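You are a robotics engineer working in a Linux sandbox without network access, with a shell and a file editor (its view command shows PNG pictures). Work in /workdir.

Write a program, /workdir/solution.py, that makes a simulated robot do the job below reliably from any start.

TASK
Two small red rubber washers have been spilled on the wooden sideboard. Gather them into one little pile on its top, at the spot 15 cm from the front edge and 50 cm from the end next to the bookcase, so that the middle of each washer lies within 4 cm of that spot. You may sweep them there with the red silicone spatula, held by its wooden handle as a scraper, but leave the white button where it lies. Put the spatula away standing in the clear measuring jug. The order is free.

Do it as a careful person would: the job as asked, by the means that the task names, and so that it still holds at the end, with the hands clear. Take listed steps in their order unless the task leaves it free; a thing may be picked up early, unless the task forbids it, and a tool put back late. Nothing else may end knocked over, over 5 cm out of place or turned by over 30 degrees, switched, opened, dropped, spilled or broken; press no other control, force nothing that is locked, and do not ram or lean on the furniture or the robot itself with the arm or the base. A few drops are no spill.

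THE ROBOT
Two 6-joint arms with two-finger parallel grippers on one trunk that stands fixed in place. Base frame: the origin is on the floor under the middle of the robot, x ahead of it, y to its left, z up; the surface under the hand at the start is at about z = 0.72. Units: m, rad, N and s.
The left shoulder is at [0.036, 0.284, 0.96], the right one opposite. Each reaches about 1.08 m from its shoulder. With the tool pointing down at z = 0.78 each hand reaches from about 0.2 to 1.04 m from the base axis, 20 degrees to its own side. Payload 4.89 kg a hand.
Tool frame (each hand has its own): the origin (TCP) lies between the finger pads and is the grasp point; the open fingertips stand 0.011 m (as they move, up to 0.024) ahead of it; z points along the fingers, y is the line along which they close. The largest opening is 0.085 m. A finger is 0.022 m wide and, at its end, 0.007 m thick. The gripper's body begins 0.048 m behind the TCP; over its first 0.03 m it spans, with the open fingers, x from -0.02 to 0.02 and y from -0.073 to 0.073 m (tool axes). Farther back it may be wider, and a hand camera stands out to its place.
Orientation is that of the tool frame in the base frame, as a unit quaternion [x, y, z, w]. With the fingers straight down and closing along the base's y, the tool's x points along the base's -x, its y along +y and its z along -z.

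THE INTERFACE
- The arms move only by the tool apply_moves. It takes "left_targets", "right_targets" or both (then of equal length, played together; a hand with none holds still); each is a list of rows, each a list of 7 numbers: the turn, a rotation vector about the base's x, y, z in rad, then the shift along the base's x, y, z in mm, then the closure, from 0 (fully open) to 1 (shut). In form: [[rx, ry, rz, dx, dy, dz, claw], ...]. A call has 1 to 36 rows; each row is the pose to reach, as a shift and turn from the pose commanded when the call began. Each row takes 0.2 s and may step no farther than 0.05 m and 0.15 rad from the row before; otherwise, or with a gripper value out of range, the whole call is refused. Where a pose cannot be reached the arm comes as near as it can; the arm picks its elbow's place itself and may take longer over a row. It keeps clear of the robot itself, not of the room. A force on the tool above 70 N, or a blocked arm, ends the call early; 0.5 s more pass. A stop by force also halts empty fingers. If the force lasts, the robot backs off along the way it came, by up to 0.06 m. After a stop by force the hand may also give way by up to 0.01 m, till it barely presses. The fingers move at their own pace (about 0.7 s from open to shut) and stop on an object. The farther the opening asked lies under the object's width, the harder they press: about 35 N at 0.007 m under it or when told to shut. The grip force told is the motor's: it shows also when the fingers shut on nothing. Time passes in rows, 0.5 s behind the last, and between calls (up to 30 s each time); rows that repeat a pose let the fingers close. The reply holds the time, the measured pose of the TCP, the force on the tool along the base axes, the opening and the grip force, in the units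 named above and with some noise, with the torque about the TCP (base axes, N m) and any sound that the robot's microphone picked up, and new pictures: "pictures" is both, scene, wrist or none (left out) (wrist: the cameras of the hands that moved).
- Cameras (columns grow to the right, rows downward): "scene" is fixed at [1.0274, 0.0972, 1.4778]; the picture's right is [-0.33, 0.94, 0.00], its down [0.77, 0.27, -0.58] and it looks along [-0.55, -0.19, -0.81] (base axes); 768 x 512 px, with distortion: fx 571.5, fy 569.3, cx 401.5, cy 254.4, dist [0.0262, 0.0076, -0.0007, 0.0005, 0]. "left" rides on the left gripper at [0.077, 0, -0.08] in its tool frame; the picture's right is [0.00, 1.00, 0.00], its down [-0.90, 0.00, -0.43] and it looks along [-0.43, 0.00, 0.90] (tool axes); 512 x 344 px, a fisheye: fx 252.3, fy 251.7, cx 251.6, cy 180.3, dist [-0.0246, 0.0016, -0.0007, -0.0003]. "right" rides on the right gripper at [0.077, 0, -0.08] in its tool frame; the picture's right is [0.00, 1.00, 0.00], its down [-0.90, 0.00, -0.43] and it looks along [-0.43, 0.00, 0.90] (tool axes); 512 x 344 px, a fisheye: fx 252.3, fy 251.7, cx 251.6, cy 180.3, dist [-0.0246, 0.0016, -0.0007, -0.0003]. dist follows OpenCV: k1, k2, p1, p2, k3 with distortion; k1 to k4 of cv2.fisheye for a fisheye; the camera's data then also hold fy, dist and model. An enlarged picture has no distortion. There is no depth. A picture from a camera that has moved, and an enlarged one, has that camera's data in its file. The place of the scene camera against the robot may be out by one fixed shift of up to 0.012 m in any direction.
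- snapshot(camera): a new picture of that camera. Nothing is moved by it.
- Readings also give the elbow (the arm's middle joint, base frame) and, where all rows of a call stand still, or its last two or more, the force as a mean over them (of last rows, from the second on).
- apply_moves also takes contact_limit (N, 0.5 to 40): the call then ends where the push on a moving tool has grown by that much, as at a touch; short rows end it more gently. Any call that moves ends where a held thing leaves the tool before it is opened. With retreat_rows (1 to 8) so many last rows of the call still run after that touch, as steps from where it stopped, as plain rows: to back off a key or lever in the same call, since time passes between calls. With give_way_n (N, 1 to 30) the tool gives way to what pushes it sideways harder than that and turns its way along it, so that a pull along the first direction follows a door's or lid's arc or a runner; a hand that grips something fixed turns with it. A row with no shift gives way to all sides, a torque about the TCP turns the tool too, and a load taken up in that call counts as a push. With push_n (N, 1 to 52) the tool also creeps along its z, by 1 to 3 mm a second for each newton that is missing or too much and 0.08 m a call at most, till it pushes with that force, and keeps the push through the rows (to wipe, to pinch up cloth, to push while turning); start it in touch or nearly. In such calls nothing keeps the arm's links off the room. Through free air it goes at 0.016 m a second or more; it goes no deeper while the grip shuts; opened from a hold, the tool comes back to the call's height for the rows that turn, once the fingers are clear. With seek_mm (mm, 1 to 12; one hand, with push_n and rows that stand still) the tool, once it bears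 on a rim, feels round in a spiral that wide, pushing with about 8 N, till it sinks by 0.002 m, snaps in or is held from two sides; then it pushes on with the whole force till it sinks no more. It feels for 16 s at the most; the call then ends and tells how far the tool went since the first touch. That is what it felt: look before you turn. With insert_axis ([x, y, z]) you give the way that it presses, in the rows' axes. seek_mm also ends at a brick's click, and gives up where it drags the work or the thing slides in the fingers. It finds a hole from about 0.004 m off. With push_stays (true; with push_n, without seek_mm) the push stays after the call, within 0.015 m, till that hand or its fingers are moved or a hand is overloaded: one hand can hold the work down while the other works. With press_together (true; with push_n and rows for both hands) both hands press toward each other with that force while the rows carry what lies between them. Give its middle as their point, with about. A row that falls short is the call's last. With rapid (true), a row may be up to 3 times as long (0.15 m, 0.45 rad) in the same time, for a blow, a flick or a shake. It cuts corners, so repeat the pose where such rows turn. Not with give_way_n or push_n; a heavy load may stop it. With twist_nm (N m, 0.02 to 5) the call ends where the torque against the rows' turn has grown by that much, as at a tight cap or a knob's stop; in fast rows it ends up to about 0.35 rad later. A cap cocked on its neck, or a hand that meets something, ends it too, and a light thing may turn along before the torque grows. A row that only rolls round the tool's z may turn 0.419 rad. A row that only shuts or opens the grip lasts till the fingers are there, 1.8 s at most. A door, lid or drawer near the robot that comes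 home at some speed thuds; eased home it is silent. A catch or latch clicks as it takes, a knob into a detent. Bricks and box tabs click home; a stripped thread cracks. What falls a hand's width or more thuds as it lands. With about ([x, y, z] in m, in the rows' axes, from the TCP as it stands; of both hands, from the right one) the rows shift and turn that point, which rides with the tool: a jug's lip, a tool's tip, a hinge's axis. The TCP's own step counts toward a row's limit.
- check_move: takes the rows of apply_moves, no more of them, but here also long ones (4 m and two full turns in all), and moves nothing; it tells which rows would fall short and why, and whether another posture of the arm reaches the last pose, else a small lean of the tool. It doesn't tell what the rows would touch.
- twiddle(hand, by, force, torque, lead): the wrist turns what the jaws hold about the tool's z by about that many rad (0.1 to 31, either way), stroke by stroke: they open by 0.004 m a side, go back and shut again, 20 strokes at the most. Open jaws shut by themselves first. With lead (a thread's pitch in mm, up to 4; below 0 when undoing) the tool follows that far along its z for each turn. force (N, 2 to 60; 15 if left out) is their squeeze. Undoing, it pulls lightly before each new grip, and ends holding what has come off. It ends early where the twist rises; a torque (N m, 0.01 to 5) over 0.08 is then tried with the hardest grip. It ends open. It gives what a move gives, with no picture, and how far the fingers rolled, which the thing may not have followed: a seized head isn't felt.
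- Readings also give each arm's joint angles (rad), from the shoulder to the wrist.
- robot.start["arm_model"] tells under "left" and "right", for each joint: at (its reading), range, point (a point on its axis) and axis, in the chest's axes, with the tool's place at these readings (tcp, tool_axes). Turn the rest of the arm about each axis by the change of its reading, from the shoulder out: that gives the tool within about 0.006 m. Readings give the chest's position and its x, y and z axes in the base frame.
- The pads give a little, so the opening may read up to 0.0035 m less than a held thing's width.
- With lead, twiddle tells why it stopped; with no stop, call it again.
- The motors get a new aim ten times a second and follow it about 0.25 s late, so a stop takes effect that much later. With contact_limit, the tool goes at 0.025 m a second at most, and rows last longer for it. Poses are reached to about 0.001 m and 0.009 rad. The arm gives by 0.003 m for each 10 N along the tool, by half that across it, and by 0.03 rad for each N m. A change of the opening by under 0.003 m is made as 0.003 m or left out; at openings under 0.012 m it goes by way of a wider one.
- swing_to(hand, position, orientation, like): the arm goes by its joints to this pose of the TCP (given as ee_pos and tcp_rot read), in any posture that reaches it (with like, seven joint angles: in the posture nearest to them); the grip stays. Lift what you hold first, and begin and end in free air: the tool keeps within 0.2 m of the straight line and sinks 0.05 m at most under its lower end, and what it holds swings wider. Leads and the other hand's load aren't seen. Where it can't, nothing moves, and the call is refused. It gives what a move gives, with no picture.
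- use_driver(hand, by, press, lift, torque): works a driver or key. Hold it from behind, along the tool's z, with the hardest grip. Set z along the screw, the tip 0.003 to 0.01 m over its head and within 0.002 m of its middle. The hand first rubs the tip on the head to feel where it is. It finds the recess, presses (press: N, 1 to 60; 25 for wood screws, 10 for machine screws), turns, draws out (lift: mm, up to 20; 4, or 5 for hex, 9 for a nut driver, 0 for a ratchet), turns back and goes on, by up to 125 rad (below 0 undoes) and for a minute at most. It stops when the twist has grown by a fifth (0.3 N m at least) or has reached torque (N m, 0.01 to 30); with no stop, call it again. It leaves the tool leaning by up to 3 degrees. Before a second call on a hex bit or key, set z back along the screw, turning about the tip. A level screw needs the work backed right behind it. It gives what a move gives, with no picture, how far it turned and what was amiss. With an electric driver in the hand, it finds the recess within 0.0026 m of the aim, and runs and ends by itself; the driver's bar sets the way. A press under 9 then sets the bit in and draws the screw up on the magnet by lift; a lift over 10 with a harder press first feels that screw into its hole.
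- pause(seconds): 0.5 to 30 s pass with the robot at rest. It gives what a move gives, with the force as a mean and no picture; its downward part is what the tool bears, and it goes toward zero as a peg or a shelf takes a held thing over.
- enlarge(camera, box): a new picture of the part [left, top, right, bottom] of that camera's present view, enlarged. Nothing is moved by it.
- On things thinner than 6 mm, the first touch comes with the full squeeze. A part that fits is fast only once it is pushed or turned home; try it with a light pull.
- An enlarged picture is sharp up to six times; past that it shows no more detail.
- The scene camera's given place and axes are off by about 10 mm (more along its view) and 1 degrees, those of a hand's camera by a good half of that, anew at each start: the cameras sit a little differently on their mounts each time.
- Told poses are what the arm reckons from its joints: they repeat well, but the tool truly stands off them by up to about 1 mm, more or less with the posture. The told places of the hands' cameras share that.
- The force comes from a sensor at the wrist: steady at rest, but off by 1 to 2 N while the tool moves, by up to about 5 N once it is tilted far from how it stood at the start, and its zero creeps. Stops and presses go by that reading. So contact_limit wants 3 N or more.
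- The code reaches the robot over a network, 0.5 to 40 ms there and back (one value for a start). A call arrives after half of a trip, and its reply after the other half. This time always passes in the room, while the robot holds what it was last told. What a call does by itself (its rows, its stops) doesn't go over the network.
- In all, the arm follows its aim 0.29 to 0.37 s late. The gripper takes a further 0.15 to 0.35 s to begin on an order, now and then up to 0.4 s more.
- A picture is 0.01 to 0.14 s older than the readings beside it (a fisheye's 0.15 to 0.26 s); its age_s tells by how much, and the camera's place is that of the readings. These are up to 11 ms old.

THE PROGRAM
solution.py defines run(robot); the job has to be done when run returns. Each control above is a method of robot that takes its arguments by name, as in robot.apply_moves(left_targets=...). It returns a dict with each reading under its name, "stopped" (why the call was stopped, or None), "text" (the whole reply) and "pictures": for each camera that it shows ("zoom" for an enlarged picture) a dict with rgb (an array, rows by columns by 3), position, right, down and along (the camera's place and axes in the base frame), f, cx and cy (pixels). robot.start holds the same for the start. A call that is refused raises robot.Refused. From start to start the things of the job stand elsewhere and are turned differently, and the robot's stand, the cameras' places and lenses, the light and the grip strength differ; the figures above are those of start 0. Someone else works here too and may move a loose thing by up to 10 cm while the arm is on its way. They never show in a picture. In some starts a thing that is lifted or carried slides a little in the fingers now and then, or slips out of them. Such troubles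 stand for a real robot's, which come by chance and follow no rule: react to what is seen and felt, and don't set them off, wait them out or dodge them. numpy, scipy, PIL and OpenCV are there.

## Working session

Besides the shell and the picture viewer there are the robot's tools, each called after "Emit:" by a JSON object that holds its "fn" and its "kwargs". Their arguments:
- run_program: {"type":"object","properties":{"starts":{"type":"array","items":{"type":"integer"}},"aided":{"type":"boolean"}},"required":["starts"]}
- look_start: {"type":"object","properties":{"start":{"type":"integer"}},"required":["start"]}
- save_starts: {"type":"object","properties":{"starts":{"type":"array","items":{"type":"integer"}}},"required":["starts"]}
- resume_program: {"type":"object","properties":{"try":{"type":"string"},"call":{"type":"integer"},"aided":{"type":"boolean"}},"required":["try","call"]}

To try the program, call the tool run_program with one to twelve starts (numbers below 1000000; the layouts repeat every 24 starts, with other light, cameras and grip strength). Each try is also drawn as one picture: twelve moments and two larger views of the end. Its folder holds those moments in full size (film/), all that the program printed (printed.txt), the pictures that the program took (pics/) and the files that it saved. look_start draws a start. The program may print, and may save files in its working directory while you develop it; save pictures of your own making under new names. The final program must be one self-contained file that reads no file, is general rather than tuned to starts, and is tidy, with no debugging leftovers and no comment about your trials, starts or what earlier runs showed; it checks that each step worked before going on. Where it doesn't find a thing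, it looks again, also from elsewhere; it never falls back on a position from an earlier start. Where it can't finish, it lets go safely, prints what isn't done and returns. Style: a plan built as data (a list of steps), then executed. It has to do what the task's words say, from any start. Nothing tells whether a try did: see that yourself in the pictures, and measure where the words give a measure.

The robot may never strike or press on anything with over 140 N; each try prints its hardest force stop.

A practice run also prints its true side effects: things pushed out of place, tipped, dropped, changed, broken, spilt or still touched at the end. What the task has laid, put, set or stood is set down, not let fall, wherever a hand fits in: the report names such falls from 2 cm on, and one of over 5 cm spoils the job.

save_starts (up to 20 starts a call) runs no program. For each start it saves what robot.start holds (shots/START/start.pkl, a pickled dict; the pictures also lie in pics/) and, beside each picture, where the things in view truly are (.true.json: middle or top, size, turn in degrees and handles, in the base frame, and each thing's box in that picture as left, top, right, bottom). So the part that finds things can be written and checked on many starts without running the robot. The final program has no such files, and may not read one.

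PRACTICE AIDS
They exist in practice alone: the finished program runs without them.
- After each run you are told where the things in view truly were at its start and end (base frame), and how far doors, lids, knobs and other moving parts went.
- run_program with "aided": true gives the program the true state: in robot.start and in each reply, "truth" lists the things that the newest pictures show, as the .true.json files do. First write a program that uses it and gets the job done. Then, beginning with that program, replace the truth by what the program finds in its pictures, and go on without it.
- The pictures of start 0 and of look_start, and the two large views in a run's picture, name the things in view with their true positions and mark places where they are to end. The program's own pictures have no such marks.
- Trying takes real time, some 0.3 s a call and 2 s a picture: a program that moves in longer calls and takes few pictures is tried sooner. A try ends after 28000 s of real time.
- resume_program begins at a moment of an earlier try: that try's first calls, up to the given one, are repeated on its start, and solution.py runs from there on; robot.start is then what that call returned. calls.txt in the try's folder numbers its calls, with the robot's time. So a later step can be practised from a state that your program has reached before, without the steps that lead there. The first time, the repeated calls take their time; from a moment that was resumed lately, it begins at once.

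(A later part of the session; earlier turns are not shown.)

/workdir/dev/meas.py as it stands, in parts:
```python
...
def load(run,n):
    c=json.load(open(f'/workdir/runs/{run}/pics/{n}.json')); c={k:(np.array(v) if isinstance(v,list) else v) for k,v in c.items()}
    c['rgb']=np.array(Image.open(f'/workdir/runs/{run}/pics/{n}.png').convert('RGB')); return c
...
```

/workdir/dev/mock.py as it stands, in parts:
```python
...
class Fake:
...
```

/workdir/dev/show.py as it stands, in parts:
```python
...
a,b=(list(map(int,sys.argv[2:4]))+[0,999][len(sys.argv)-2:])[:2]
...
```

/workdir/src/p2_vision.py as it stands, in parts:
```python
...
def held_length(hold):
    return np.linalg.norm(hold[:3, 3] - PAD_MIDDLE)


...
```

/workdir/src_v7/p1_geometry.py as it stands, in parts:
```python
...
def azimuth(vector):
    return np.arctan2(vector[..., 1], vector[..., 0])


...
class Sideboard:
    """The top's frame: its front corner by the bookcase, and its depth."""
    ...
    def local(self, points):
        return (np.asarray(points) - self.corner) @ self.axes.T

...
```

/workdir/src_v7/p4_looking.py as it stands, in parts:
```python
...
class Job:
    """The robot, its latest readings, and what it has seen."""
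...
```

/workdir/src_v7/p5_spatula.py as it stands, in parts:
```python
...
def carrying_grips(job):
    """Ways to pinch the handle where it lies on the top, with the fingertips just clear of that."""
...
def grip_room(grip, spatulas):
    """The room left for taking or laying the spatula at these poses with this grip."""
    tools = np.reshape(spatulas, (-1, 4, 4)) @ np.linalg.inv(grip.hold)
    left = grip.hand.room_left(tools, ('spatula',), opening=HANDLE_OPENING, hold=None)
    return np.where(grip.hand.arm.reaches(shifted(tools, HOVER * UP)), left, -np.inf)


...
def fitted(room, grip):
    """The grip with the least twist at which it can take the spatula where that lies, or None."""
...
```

```bash
cd /workdir && export OMP_NUM_THREADS=1; python3 - <<'EOF'
import pickle,numpy as np
np.set_printoptions(legacy='1.25',suppress=True,linewidth=200)
A=pickle.load(open('/tmp/all.pkl','rb'))
def show(p): print('{run} {i} {par} {uv} dir {dr:.0f} {0} {face} {t0:.1f}>{t1:.1f} len {len:.0f} ahead {a0:.0f}>{a1:.0f} mv {mv:.0f} dyaw {dyaw:.0f} wt {tilt} h {h:.1f} {1}'.format('F' if p['first'] else '-',p['why'][27:70],**p))
for p in A:
    if (p['run'],) in [('142',)] and 445<p['i']<475 or p['run']=='143' and 380<p['i']<396 or '70' in p['why']: show(p)
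print()
for p in A:
    if (abs(p['dyaw'])>20 or p['a1']>26 or p['a1']<9) and p['mv']<70: show(p)
EOF
```

```text
139 307 (-6, (0.7, 0.7), 2.5) [567. 128.] dir 16 - f -7.2>-6.4 len 2 ahead 14>17 mv 4 dyaw 0 wt 0 h 0.7 d): the force on the tool passed its limit 
142 447 (-6, (0.7, 0.7), 2.5) [555. 148.] dir -161 - f -6.0>-6.5 len 20 ahead 18>18 mv 18 dyaw 0 wt 0 h 0.9 
142 450 (-6, (0.7, 0.7), 2.5) [537. 153.] dir -161 - f -6.5>-6.0 len 19 ahead 18>19 mv 22 dyaw -2 wt 0 h 0.4 
142 458 (-6, (0.7, 0.7), 5) [516. 157.] dir -191 F f -6.2>-7.8 len 34 ahead 30>16 mv 14 dyaw -22 wt 111 h 1.4 
142 468 (-2, (0.3, 1.3), 2.5) [502. 157.] dir -192 F f -1.9>-2.1 len 33 ahead 30>18 mv 20 dyaw 26 wt 0 h 1.1 
142 471 (-2, (0.3, 1.3), 2.5) [482. 153.] dir -192 - f -2.1>-3.1 len 21 ahead 18>19 mv 18 dyaw -1 wt 0 h 1.3 
142 474 (-2, (0.3, 1.3), 2.5) [464. 150.] dir -192 - f -3.1>-3.1 len 17 ahead 19>18 mv 16 dyaw 0 wt 0 h 2.0 
143 168 (-6, (0.3, 1.3), 5) [450. 141.] dir -130 F b -6.0>-8.0 len 22 ahead 28>17 mv 4 dyaw -4 wt 0 h 3.8 d): the force on the tool passed its limit 
143 381 (-2, (0.7, 0.7), 2.5) [329. 145.] dir -15 F b -1.9>-2.9 len 33 ahead 29>19 mv 19 dyaw 2 wt 0 h 0.5 
143 384 (-2, (0.7, 0.7), 2.5) [348. 150.] dir -15 - b -2.9>-3.3 len 19 ahead 19>18 mv 16 dyaw 1 wt 0 h 1.2 
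143 387 (-2, (0.7, 0.7), 2.5) [362. 155.] dir -17 - b -3.3>-3.9 len 19 ahead 18>20 mv 20 dyaw -4 wt 0 h 1.2 
143 390 (-2, (0.7, 0.7), 2.5) [381. 162.] dir -16 - b -3.9>-4.7 len 20 ahead 20>18 mv 14 dyaw 158 wt 180 h 1.4 
143 393 (-2, (0.7, 0.7), 2.5) [394. 167.] dir -26 - b -4.7>-3.8 len 14 ahead 18>17 mv 16 dyaw 4 wt 180 h 1.1 

132 140 (-2, (0.7, 0.7), 5) [501. 131.] dir -179 - b 2.9>1.4 len 0 ahead 26>-7 mv 40 dyaw 71 wt 0 h 0.4 
132 393 (-6, (0.3, 1.3), 5) [401. 108.] dir 114 - b 4.7>4.1 len 1 ahead -8>-7 mv 4 dyaw -1 wt 0 h 2.1 
132 404 (-2, (0.7, 0.7), 2.5) [403.  99.] dir 86 - b -2.0>-2.8 len 16 ahead 11>7 mv 9 dyaw 0 wt 0 h 2.4 
132 407 (-2, (0.7, 0.7), 2.5) [403.  90.] dir 39 - b -2.1>-0.6 len 5 ahead 7>4 mv 11 dyaw 13 wt 0 h -0.5 
132 418 (-6, (0.7, 0.7), 2.5) [404.  80.] dir -114 F f -6.2>0.4 len 31 ahead 32>-10 mv 14 dyaw -1 wt 0 h -0.0 
132 426 (-6, (0.7, 0.7), 2.5) [398.  92.] dir -116 F f -5.8>-0.7 len 23 ahead 27>-5 mv 10 dyaw 1 wt 0 h -0.3 d): the force on the tool changed by as muc
132 549 (-2, (0.7, 0.7), 5) [528.  89.] dir -18 - f -2.4>1.0 len 20 ahead 15>0 mv 17 dyaw -1 wt 0 h 0.6 
132 570 (-6, (0.7, 0.7), 2.5) [529.  89.] dir -29 F f -6.0>-15.6 len 27 ahead 24>31 mv 0 dyaw 0 wt 0 h 6.9 
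133 175 (-6, (0.3, 1.3), 2.5) [333. 119.] dir -10 - f -7.2>-6.6 len 23 ahead 24>28 mv 30 dyaw 0 wt 0 h 1.0 
133 195 (-2, (0.7, 0.7), 2.5) [459. 155.] dir -12 F f -1.8>-2.8 len 27 ahead 28>29 mv 25 dyaw 0 wt 0 h 0.6 
133 209 (-2, (0.3, 1.3), 5) [519. 130.] dir -2 - f -3.0>-0.5 len 24 ahead 24>-35 mv 44 dyaw 27 wt 0 h 1.4 
133 223 (-2, (0.3, 1.3), 2.5) [519. 130.] dir -28 F b -1.9>-1.2 len 31 ahead 29>-12 mv 44 dyaw 27 wt 0 h 0.9 
133 254 (-6, (0.7, 0.7), 2.5) [674. 103.] dir 18 - f -6.3>-6.0 len 23 ahead 23>36 mv 37 dyaw -1 wt 0 h 0.6 
133 300 (-2, (0.3, 1.3), 2.5) [493. 165.] dir 33 F b -1.8>-2.4 len 32 ahead 27>9 mv 12 dyaw -5 wt 0 h 1.7 
133 314 (-2, (0.7, 0.7), 5) [503. 160.] dir 14 F f -2.1>-1.8 len 31 ahead 28>27 mv 31 dyaw -1 wt 0 h 1.2 
133 317 (-2, (0.7, 0.7), 5) [534. 153.] dir 15 - f -1.8>-3.2 len 31 ahead 27>54 mv 54 dyaw 1 wt 0 h 0.5 
133 325 (-6, (0.3, 1.3), 2.5) [586. 141.] dir 16 F f -6.0>-6.7 len 30 ahead 29>31 mv 29 dyaw 2 wt 0 h 1.3 
133 328 (-6, (0.3, 1.3), 2.5) [613. 133.] dir 16 - f -6.7>-6.3 len 33 ahead 31>27 mv 31 dyaw 2 wt 0 h 1.3 
133 339 (-6, (0.7, 0.7), 2.5) [663. 116.] dir -184 F b -6.0>-6.3 len 34 ahead 28>5 mv 9 dyaw -4 wt 0 h 1.3 
133 352 (-2, (0.7, 0.7), 5) [654. 116.] dir -154 F b -1.7>1.4 len 33 ahead 25>2 mv 22 dyaw -4 wt 0 h 1.1 
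133 366 (-6, (0.7, 0.7), 2.5) [634. 126.] dir -135 F f -6.0>-8.4 len 15 ahead 27>29 mv 8 dyaw 1 wt 0 h 2.5 d): the force on the tool changed by as muc
133 369 (-6, (0.7, 0.7), 2.5) [628. 131.] dir -134 - f -8.4>-7.4 len 6 ahead 29>31 mv 0 dyaw 0 wt 0 h 2.2 ): the force on the tool changed by as much
133 383 (-6, (0.3, 1.3), 5) [596. 160.] dir -137 - f -6.2>-8.9 len 17 ahead 19>29 mv 16 dyaw -4 wt 0 h 2.1 
133 386 (-6, (0.3, 1.3), 5) [584. 170.] dir -128 - f -8.8>-7.0 len 13 ahead 28>27 mv 20 dyaw 0 wt 0 h 1.7 
134 428 (-2, (0.7, 0.7), 2.5) [401. 162.] dir -82 - f -1.3>-1.1 len 1 ahead 26>5 mv 27 dyaw 61 wt 0 h 1.1 
134 550 (-2, (0.7, 0.7), 5) [499. 210.] dir -21 - f -3.1>-1.9 len 19 ahead 12>8 mv 20 dyaw -2 wt 0 h 0.2 
134 553 (-2, (0.7, 0.7), 5) [517. 219.] dir -37 - f -1.8>-1.9 len 19 ahead 10>5 mv 14 dyaw -2 wt 0 h 0.6 
134 556 (-2, (0.7, 0.7), 5) [529. 225.] dir -26 - f -2.0>-2.0 len 9 ahead 4>3 mv 8 dyaw 0 wt 0 h 1.0 
135 55 (-2, (0.3, 1.3), 5) [461. 121.] dir -9 - b -3.8>1.0 len 5 ahead 15>-9 mv 0 dyaw 0 wt 0 h 1.1 
135 253 (-2, (0.7, 0.7), 5) [348. 106.] dir 102 F f -2.3>-2.2 len 28 ahead 29>26 mv 29 dyaw 60 wt 0 h 0.8 
135 332 (-2, (0.7, 0.7), 5) [519. 130.] dir -3 - f -3.2>-0.8 len 16 ahead 15>-10 mv 0 dyaw 0 wt 0 h 0.1 
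135 417 (-2, (0.3, 1.3), 5) [487. 112.] dir -4 - f -2.0>-1.5 len 20 ahead 16>35 mv 41 dyaw 7 wt 0 h 0.6 
135 460 (-2, (0.3, 1.3), 5) [679. 139.] dir 63 F b -2.2>-2.2 len 35 ahead 28>12 mv 19 dyaw -36 wt 0 h 1.4 
136 270 (-2, (0.3, 1.3), 5) [360. 182.] dir -92 F b -2.2>-2.2 len 9 ahead 28>27 mv 8 dyaw 0 wt 0 h 0.3 ): the force on the tool changed by as much
138 149 (-6, (0.3, 1.3), 2.5) [367.  99.] dir -14 - b -8.6>-8.3 len 8 ahead 15>9 mv 3 dyaw 0 wt 0 h 3.0 
138 222 (-6, (0.3, 1.3), 5) [511. 127.] dir 23 - f -6.9>-6.9 len 41 ahead 16>19 mv 44 dyaw 154 wt 0 h 2.3 
138 265 (-2, (0.7, 0.7), 5) [611.  82.] dir 44 F f -1.9>-2.0 len 34 ahead 249>215 mv 0 dyaw 0 wt 0 h 1.2 
139 361 (-2, (0.3, 1.3), 5) [560. 151.] dir 19 - f -2.2>-2.3 len 20 ahead 17>45 mv 47 dyaw -2 wt 0 h 1.0 
139 369 (-2, (0.7, 0.7), 2.5) [605. 135.] dir 23 F f -2.1>-1.8 len 35 ahead 29>32 mv 39 dyaw -1 wt 0 h 0.8 
139 372 (-2, (0.7, 0.7), 2.5) [642. 123.] dir 16 - f -1.8>-2.3 len 34 ahead 33>29 mv 30 dyaw 4 wt 0 h 0.5 
140 253 (-6, (0.7, 0.7), 5) [669. 119.] dir -21 F b -6.3>-5.9 len 34 ahead 29>29 mv 35 dyaw -2 wt 0 h 0.1 
140 409 (-6, (0.7, 0.7), 5) [673. 136.] dir -16 F b -6.2>-6.0 len 31 ahead 28>31 mv 35 dyaw -1 wt 0 h 0.5 
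140 496 (-2, (0.3, 1.3), 2.5) [703. 132.] dir -171 - f -2.7>-1.6 len 21 ahead 19>29 mv 36 dyaw 1 wt 0 h 1.0 
140 574 (-6, (0.7, 0.7), 2.5) [712. 171.] dir -193 F f -6.4>-8.8 len 34 ahead 30>27 mv 21 dyaw -2 wt 0 h 1.7 
140 580 (-6, (0.7, 0.7), 2.5) [668. 158.] dir -196 - f -7.5>-7.3 len 24 ahead 26>30 mv 29 dyaw 1 wt 0 h 1.6 
141 209 (-2, (0.3, 1.3), 5) [690. 163.] dir -78 F f -2.0>-1.8 len 3 ahead 30>26 mv 0 dyaw 0 wt 0 h -0.1 ): the force on the tool changed by as much
142 323 (-2, (0.3, 1.3), 5) [695. 119.] dir 55 F b -2.1>-0.9 len 28 ahead 27>8 mv 14 dyaw -3 wt 0 h 1.5 
142 334 (-6, (0.3, 1.3), 5) [705. 109.] dir -152 F b -6.1>-6.7 len 31 ahead 30>5 mv 28 dyaw -153 wt 0 h 1.9 
142 347 (-2, (0.3, 1.3), 5) [695. 115.] dir -154 F b -2.0>-2.3 len 33 ahead 28>7 mv 31 dyaw -160 wt 0 h 2.0 
142 360 (-2, (0.7, 0.7), 2.5) [680. 124.] dir -155 F b -1.6>-2.0 len 30 ahead 27>6 mv 30 dyaw -161 wt 3 h 2.1 d): the force on the tool changed by as muc
142 373 (-2, (0.3, 1.3), 2.5) [666. 131.] dir -158 F b -2.4>-1.2 len 26 ahead 30>3 mv 30 dyaw -164 wt 0 h 1.8 
142 397 (-2, (0.3, 1.3), 2.5) [667. 132.] dir -161 F b -2.2>-2.1 len 30 ahead 28>3 mv 29 dyaw -164 wt 0 h 1.7 
142 421 (-6, (0.3, 1.3), 5) [667. 131.] dir -186 F f -6.0>-7.3 len 25 ahead 28>26 mv 18 dyaw 5 wt 0 h 2.1 d): the force on the tool changed by as muc
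142 458 (-6, (0.7, 0.7), 5) [516. 157.] dir -191 F f -6.2>-7.8 len 34 ahead 30>16 mv 14 dyaw -22 wt 111 h 1.4 
142 468 (-2, (0.3, 1.3), 2.5) [502. 157.] dir -192 F f -1.9>-2.1 len 33 ahead 30>18 mv 20 dyaw 26 wt 0 h 1.1 
143 103 (-2, (0.7, 0.7), 5) [365. 123.] dir -12 F f -2.0>-2.3 len 33 ahead 29>31 mv 33 dyaw -1 wt 0 h 0.7 
143 160 (-2, (0.3, 1.3), 5) [450. 141.] dir -190 - f -1.3>-2.5 len 24 ahead 14>-6 mv 0 dyaw 0 wt 0 h 1.4 
143 262 (-2, (0.7, 0.7), 5) [515. 144.] dir -145 F b -1.8>-2.9 len 30 ahead 26>47 mv 47 dyaw 5 wt 0 h 1.0 
143 329 (-2, (0.7, 0.7), 2.5) [365. 141.] dir 98 - f -3.1>-2.0 len 20 ahead 19>35 mv 40 dyaw -4 wt 0 h 0.4 
143 357 (-2, (0.7, 0.7), 2.5) [467. 138.] dir 21 F f -1.6>-2.3 len 31 ahead 28>27 mv 27 dyaw 6 wt 0 h 0.6 
143 390 (-2, (0.7, 0.7), 2.5) [381. 162.] dir -16 - b -3.9>-4.7 len 20 ahead 20>18 mv 14 dyaw 158 wt 180 h 1.4 
143 490 (-2, (0.3, 1.3), 2.5) [361. 126.] dir -92 - f -2.6>-1.9 len 16 ahead 23>29 mv 23 dyaw 0 wt 180 h 1.4 
143 516 (-6, (0.7, 0.7), 2.5) [454.  80.] dir -180 - f -9.0>-3.8 len 14 ahead 21>43 mv 55 dyaw 3 wt 0 h 0.3 
```

```bash
cd /workdir && export OMP_NUM_THREADS=1; cat dev/show.py; cat > /tmp/t130.py <<'EOF'
src=open('/workdir/dev/mock.py').read().split("if __name__=='__main__'")[0]; exec(src)
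np.set_printoptions(legacy='1.25',suppress=True,linewidth=200)
log=pickle.load(open('/workdir/runs/032_start130/log.pkl','rb')); st=log[-1][2]['state']; F=Fake(10); job=Job(F); r=job.room
for k,v in st.items():
    if k not in('board','errors','holds'): setattr(r,k,v)
r.board=Sideboard(st['board']['corner'],st['board']['backward'],st['board']['depth']); b=F.board; L=lambda p:(1000*b.local(p)).round()
print('board',L(r.board.corner),r.board.depth,np.degrees(azimuth(r.board.along)-azimuth(b.along)))
print('spat',L(r.spatula[:3,3]),L(F.spatula[:3,3]),(b.axes@r.spatula[:3,2]).round(3),(b.axes@F.spatula[:3,2]).round(3)); print('jug',L(r.jug),L(F.jug),r.jug_handle,F.jug_handle,'btn',L(r.button))
def fits(r):
    for g in carrying_grips(job):
        f=fitted(r,g)
        if f: print('  ',g.hand.name,round(np.degrees(np.arctan2(g.hold[0,2],g.hold[2,2]))),round(held_length(g.hold),3),'tw',round(np.degrees(np.arcsin(f.twist[1,2]))),grip_room(f,r.spatula@f.twist).round(4))
fits(r); print('true'); r.spatula=F.spatula; r.board=b; r.jug_handle=F.jug_handle; fits(r)
EOF
python3 /tmp/t130.py
```

```text
"""show.py RUN [from to]: one line per call"""
exec(open('/workdir/dev/lib.py').read())
np.set_printoptions(legacy='1.25',suppress=True,linewidth=200)
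run=sys.argv[1]; log=pickle.load(open(f'/workdir/runs/{run}/log.pkl','rb')); T=true_board(int(run.split('start')[1])); d={}
a,b=(list(map(int,sys.argv[2:4]))+[0,999][len(sys.argv)-2:])[:2]
for i,(n,k,r) in enumerate(log):
    d.update(r)
    if not a<=i<=b or i==0: continue
    st='>'.join(x[:9] for x in r['stack'] if x not in('<listcomp>','move'))
    if n=='snapshot':
        if k['camera']=='scene': continue
        sp=[t for t in r.get('truth') or [] if t['name']=='silicone spatula']; h=k['camera']; H=log[min(i+2,len(log)-1)][2]['state']['holds'][HANDS.index(h)]; s=''
        if sp and H is not None:
            c=carry(np.linalg.inv(tp(d,h)),np.array([sp[0]['centre']]))[0]; s='mid true %s est %s'%((1000*c).round(),(1000*(H[:3,3]-.133*H[:3,2])).round())
        print(i,st,h[0],s)
    else:
        h='left' if 'left_targets' in k else 'right'; P=tp(d,h); H=r['state']['holds'][HANDS.index(h)]
        print(i,st,h[0],'t%.0f'%d['clock'],(1000*T.local(P[:3,3])).round().astype(int),'' if H is None else 'tip%s'%(1000*T.local((P@H)[:3,3])).round().astype(int),'w%.0f'%(1000*d[h+'_grip_width']),'F%.0f'%np.linalg.norm(d[h+'_force']),(r['stopped'] or '')[:SL] if (SL:=int(sys.argv[4]) if len(sys.argv)>4 else 14) else '')
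board [ 2. -1.  0.] 0.44500000000000006 -0.0716196870894435
spat [636. 286.   6.] [630. 283.   6.] [-0.971  0.238  0.   ] [-0.978  0.208  0.   ]
jug [1016.   97.    0.] [1014.   96.    0.] 5.3930673886624785 -0.9599310885968813 btn [468. 298.   2.]
true
   right 120 0.123 tw 22 [0.0031]
   right 135 0.123 tw 22 [0.0038]
   right -120 0.123 tw 22 [0.0031]
   right -135 0.123 tw 22 [0.0038]
```

View /workdir/shots/10/pics/000_scene.png

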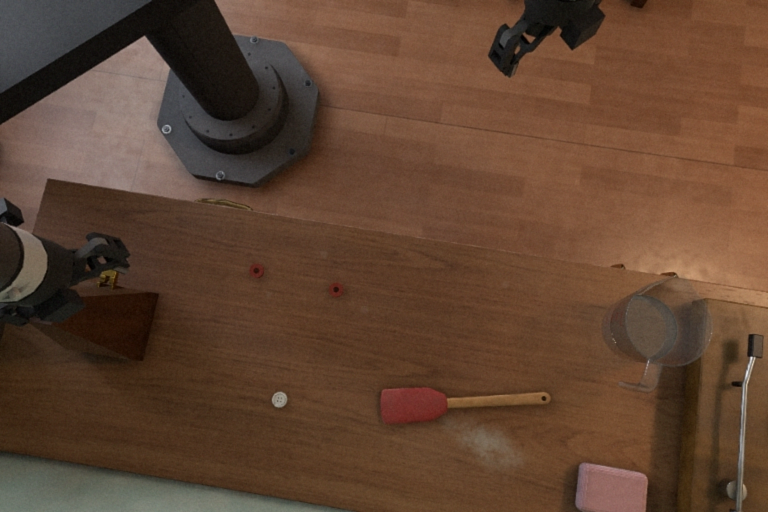

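```bash
cd /workdir && cp -r src src_v8 && wc -l src/* && cat src/p1_geometry.py
```

```text
  290 src/p1_geometry.py
  494 src/p2_vision.py
  260 src/p3_motion.py
  184 src/p4_looking.py
  174 src/p5_spatula.py
  178 src/p6_sweep.py
  120 src/p7_plan.py
 1700 total
"""Sweep two washers into a pile on the sideboard and stand the spatula in the measuring jug.

The hand cameras survey the top and are calibrated on what lies there. The spatula is laid with
its handle over the front edge, taken by the left hand, and used in short guarded pushes with a
look after each. Then it is leaned into the jug. Units are m, rad and N. Places on the sideboard
are (u, v, h): from the end by the bookcase, from the front edge, and above the top.
"""
import contextlib
import functools
import itertools
from collections import Counter, namedtuple

import cv2
import numpy as np
from scipy import ndimage
from scipy.optimize import least_squares
from scipy.sparse.csgraph import dijkstra
from scipy.spatial.distance import cdist
from scipy.spatial.transform import Rotation

UP = np.array([0.0, 0.0, 1.0])
HANDS = ('left', 'right')
CAMERAS = ('scene', *HANDS)

# The task and the room.
TOP_Z = 0.72
SPOT = (0.50, 0.15)
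SPOT_RADIUS = 0.04
BOOKCASE_SIDE, BOOKCASE_FRONT = -0.07, 0.14
MOVED_AT_MOST = 0.13

# Shapes of the things. The spatula's frame has its origin at the middle of the blade's tip,
# x out of the blade's face and z from the handle toward the tip.
WASHER_RADIUS, WASHER_HEIGHT = 0.012, 0.004
SPATULA_LENGTH, SPATULA_THICKNESS = 0.266, 0.013
BLADE_LENGTH, BLADE_MIDDLE, BLADE_HALF_WIDTH, HANDLE_HALF_WIDTH = 0.104, 0.049, 0.027, 0.0085
JUG_HEIGHT, JUG_RIM_RADIUS, JUG_FOOT_RADIUS, JUG_FLOOR, JUG_WATER = 0.145, 0.0585, 0.045, 0.004, 0.054
METRONOME_HEIGHT, METRONOME_HALF_FOOT, METRONOME_HALF_TOP = 0.21, 0.0565, 0.018

# The middle of the finger pads in the tool frame, with the fingers nearly shut.
PAD_MIDDLE = np.array([0.0, 0.0, 0.005])
FULL_OPENING, HANDLE_OPENING = 0.085, 0.046


class Setback(Exception):
    """A step did not work; the plan is taken up again from what is seen."""


# ---------------------------------------------------------------------------- geometry

def unit(vector):
    vector = np.asarray(vector, float)
    return vector / np.linalg.norm(vector, axis=-1, keepdims=True)


def heading(angle):
    """The level unit vector(s) at this angle from the base's x."""
    angle = np.asarray(angle, float)
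    return np.stack([np.cos(angle), np.sin(angle), np.zeros_like(angle)], -1)


def azimuth(vector):
    return np.arctan2(vector[..., 1], vector[..., 0])


def level(vector):
    return np.asarray(vector, float) * [1, 1, 0]


def gap(a, b):
    """Distance between places as seen from above."""
    return np.linalg.norm(level(np.subtract(a, b)), axis=-1)


def pose_of(origin, x, z):
    """4x4 pose(s) with this origin and z, whose x is as near to the given one as it can be."""
    origin, x, z = np.broadcast_arrays(origin, x, unit(z))
    y = unit(np.cross(z, x))
    pose = np.zeros(z.shape[:-1] + (4, 4))
    pose[..., :3, :] = np.stack([np.cross(y, z), y, z, origin], -1)
    pose[..., 3, 3] = 1
    return pose


def shifted(pose, shift):
    return pose_of(pose[..., :3, 3] + shift, pose[..., :3, 0], pose[..., :3, 2])


def carry(pose, points):
    """Points given in the pose's frame, in the frame that the pose is given in."""
    return points @ np.swapaxes(pose[..., :3, :3], -1, -2) + pose[..., None, :3, 3]


def turned(pose, angle):
    """The pose(s) turned about the vertical through their origin."""
    turn = pose_of(np.zeros(3), heading(angle), UP)[..., :3, :3] @ pose[..., :3, :3]
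    return pose_of(pose[..., :3, 3], turn[..., 0], turn[..., 2])


def turn_between(a, b):
    trace = np.sum(a[..., :3, :3] * b[..., :3, :3], axis=(-1, -2))
    return np.arccos(np.clip((trace - 1) / 2, -1, 1))


def effort(a, b):
    """How far apart two poses are, with a radian counted as 0.12 m."""
    return np.linalg.norm(a[..., :3, 3] - b[..., :3, 3], axis=-1) + 0.12 * turn_between(a, b)


def grid(*axes):
    """All combinations of the axes' values, one flat array for each axis."""
    return [values.ravel() for values in np.meshgrid(*axes, indexing='ij')]


def box_distance(points, low, high):
    """Distance from an axis-parallel box; below zero inside it."""
    out = np.maximum(np.subtract(low, points), np.subtract(points, high))
    return np.linalg.norm(np.maximum(out, 0), axis=-1) + np.minimum(out.max(-1), 0)


def column_distance(points, foot, radii, heights):
    """Distance from an upright round body with these radii at these two heights above its foot."""
    height = points[..., 2] - foot[2]
    aside = gap(points, foot) - np.interp(height, heights, radii)
    beyond = np.maximum(heights[0] - height, height - heights[1])
    return np.hypot(np.maximum(aside, 0), np.maximum(beyond, 0)) + np.minimum(np.maximum(aside, beyond), 0)


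def cheapest_path(costs, is_free, likeness, patience=150):
    """The nodes after the first on a cheap way to the last one that has only free legs, or None.

    Legs are checked only when they are needed, and a blocked one makes those like it dearer.
    """
    is_free, costs = functools.cache(is_free), costs.copy()
    for _ in range(patience):
        totals, before = dijkstra(costs, indices=0, return_predecessors=True)
        if np.isinf(totals[-1]):
            break
        path = [len(costs) - 1]
        while path[0] != 0:
            path.insert(0, before[path[0]])
        blocked = next((leg for leg in zip(path, path[1:]) if not is_free(*leg)), None)
        if blocked is None:
            return path[1:]
        costs += 0.2 * np.outer(*likeness[list(blocked)])
        costs[blocked] = np.inf
    return None


class Sideboard:
    """The top's frame: its front corner by the bookcase, and its depth."""

    def __init__(self, corner, backward, depth):
        self.corner, self.depth = np.asarray(corner, float), depth
        self.axes = np.array([np.cross(UP, backward), backward, UP])
        self.along, self.backward = self.axes[:2]

    def at(self, u, v, h=0.0):
        return self.corner + np.stack(np.broadcast_arrays(u, v, h), -1) @ self.axes

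    def local(self, points):
        return (np.asarray(points) - self.corner) @ self.axes.T

    def inset(self, points):
        """How far inside the top's edges the points lie."""
        u, v, _ = np.moveaxis(self.local(points), -1, 0)
        return np.minimum(u, np.minimum(v, self.depth - v))


# ---------------------------------------------------------------------------- the robot's body

def fingertip(opening):
    """How far ahead of the TCP the fingertips stand at this opening."""
    return 0.0245 - 0.0135 * min(abs(opening) / FULL_OPENING, 1) ** 2.7


def gripper_balls(opening):
    """Balls (x, y, z, radius) in the tool frame that fill the gripper, its camera and the wrist."""
    half = opening / 2
    finger = [(half + 0.004, fingertip(opening) - 0.012, 0.012), (half + 0.005, -0.006, 0.012),
              (half + 0.014, -0.026, 0.017), (0.6 * half + 0.034, -0.046, 0.018),
              (0.25 * half + 0.040, -0.068, 0.020)]
    balls = [(0, side * y, z, radius) for y, z, radius in finger for side in (-1, 1)]
    balls += [(0, 0, -0.075, 0.032), (0, 0, -0.110, 0.040), (0, 0, -0.155, 0.042),
              (0, 0, -0.200, 0.044), (0, 0, -0.245, 0.050), (0, 0, -0.270, 0.046),
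              (0.052, 0, -0.110, 0.016), (0.084, 0, -0.094, 0.026)]
    return np.array(balls)


def spatula_balls():
    """Balls (x, y, z, radius) in the spatula's frame that fill it."""
    blade = [(0, y, -s, 0.007) for s in (0.009, 0.032, 0.055, 0.078) for y in (-0.021, 0, 0.021)]
    handle = [(0, 0, -s, 0.009) for s in np.linspace(0.1, SPATULA_LENGTH - 0.009, 9)]
    return np.array(blade + handle)


def placed(pose, balls):
    """Balls given in the pose's frame, in the frame that the pose is given in."""
    centres = carry(pose, balls[:, :3])
    return np.concatenate([centres, np.broadcast_to(balls[:, 3:], centres.shape[:-1] + (1,))], -1)


class Arm:
    """One arm's geometry, in the posture with the elbow up and the wrist behind the tool."""

    UPPER, FORE, OFFSET, WRIST, HAND = 0.425, 0.392, 0.134, 0.100, 0.242
    REACH, ROLL = (0.16, 0.808), 2.99
    BEAM = ((-0.10, -0.56, 0.745), (0.165, 0.56, 0.80))

    def __init__(self, name, start):
        self.base = np.add(start['chest position'], start['arm_model'][name]['point'][0])
        self.offset = -self.OFFSET if name == 'left' else self.OFFSET

    def _axes(self, position, z):
        """The wrist's crossing point, the shoulder's axis and the middle wrist joint's axis."""
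        cross = position - self.HAND * z
        radius = np.maximum(gap(cross, self.base), self.OFFSET)
        outward = heading(azimuth(cross - self.base) - np.arcsin(self.offset / radius))
        shoulder_axis = np.cross(UP, outward)
        return cross, shoulder_axis, unit(np.cross(z, shoulder_axis))

    def roll(self, pose):
        """The last joint's angle: zero with the camera toward the wrist."""
        z, x = pose[..., :3, 2], -pose[..., :3, 0]
        axis = self._axes(pose[..., :3, 3], z)[2]
        return np.arctan2(np.sum(np.cross(axis, x) * z, -1), np.sum(axis * x, -1))

    def _chain(self, pose):
        cross, shoulder_axis, axis = self._axes(pose[..., :3, 3], pose[..., :3, 2])
        middle = cross - self.WRIST * axis
        return middle, middle - self.offset * shoulder_axis, shoulder_axis

    def reaches(self, pose):
        _, wrist, shoulder_axis = self._chain(pose)
        span = np.linalg.norm(wrist - self.base, axis=-1)
        ahead = np.sum(np.cross(wrist - self.base, shoulder_axis) * UP, -1)
        sideways = np.abs(np.sum(pose[..., :3, 2] * shoulder_axis, -1))
        return ((span > self.REACH[0]) & (span < self.REACH[1]) & (ahead > 0.1)
                & (np.abs(self.roll(pose)) < self.ROLL) & (sideways < 0.9))

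    def balls(self, pose, opening):
        """Balls that fill the gripper and, after those, the arm from the wrist to the shoulder."""
        middle, wrist, shoulder_axis = self._chain(pose)
        span = np.linalg.norm(wrist - self.base, axis=-1, keepdims=True)
        toward = (wrist - self.base) / span
        along = np.minimum((self.UPPER ** 2 - self.FORE ** 2 + span ** 2) / (2 * span), self.UPPER)
        rise = np.sqrt(np.maximum(self.UPPER ** 2 - along ** 2, 0))
        elbow = self.base + along * toward + rise * np.cross(toward, shoulder_axis)
        aside = self.offset * shoulder_axis
        links = [(middle, 0.062), ((middle + wrist) / 2, 0.045), (wrist, 0.060)]
        links += [(wrist + part * (elbow - wrist), 0.05) for part in np.linspace(0.17, 0.83, 5)]
        links += [(elbow, 0.075)]
        links += [(elbow + aside + part * (self.base - elbow), 0.07) for part in np.linspace(0, 1, 6)]
        arm = np.stack([np.concatenate([centre, np.full_like(span, radius)], -1)
                        for centre, radius in links], -2)
        return np.concatenate([placed(pose, gripper_balls(opening)), arm], -2)

    def turning(self, start, end):
        """The turn between poses, or that of the last joint where it has to go the long way round."""
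        return np.maximum(turn_between(start, end), np.abs(self.roll(end) - self.roll(start)) - 0.5)

    def toil(self, start, end):
        """The length of the way between poses, with its turning counted by the time that it takes."""
        return np.linalg.norm(end[..., :3, 3] - start[..., :3, 3], axis=-1) + 0.3 * self.turning(start, end)

    def between(self, start, end, parts, pivot):
        """Poses on a way that keeps the last joint in range. The pivot, a pose in the tool frame, goes straight."""
        def blend(first, last):
            return first + np.multiply.outer(parts, last - first)

        ends = np.stack(np.broadcast_arrays(start, end))
        x, _, z, position = np.moveaxis(blend(*(ends @ pivot))[..., :3, :], -1, 0)
        roll = blend(*np.unwrap([self.roll(ends), self.roll(ends @ pivot)], axis=0)[1])[..., None]
        axis = self._axes(position, unit(z))[2]
        rolled = -axis * np.cos(roll) - np.cross(unit(z), axis) * np.sin(roll)
        wide = self.turning(start, end) > 0.33
        return pose_of(position, np.where(wide[..., None], rolled, x), z) @ np.linalg.inv(pivot)

    def way(self, start, end, pivot, shift, turn):
        """That way after its start, in equal steps of at most this shift and turn."""
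        poses = self.between(start, end, np.linspace(0, 1, 13), pivot)
        shifts = np.linalg.norm(np.diff(poses[:, :3, 3], axis=0), axis=1)
        count = np.ceil(max(12 * shifts.max() / shift, 12 * turn_between(poses[1:], poses[:-1]).max() / turn, 1))
        return self.between(start, end, np.arange(1, count + 1) / count, pivot)

    def parked(self):
        """High up in front of the shoulder, where the camera overlooks the room."""
        return pose_of(self.base + [0.35, self.offset, 0.42], [-1, 0, 0], -UP)
```

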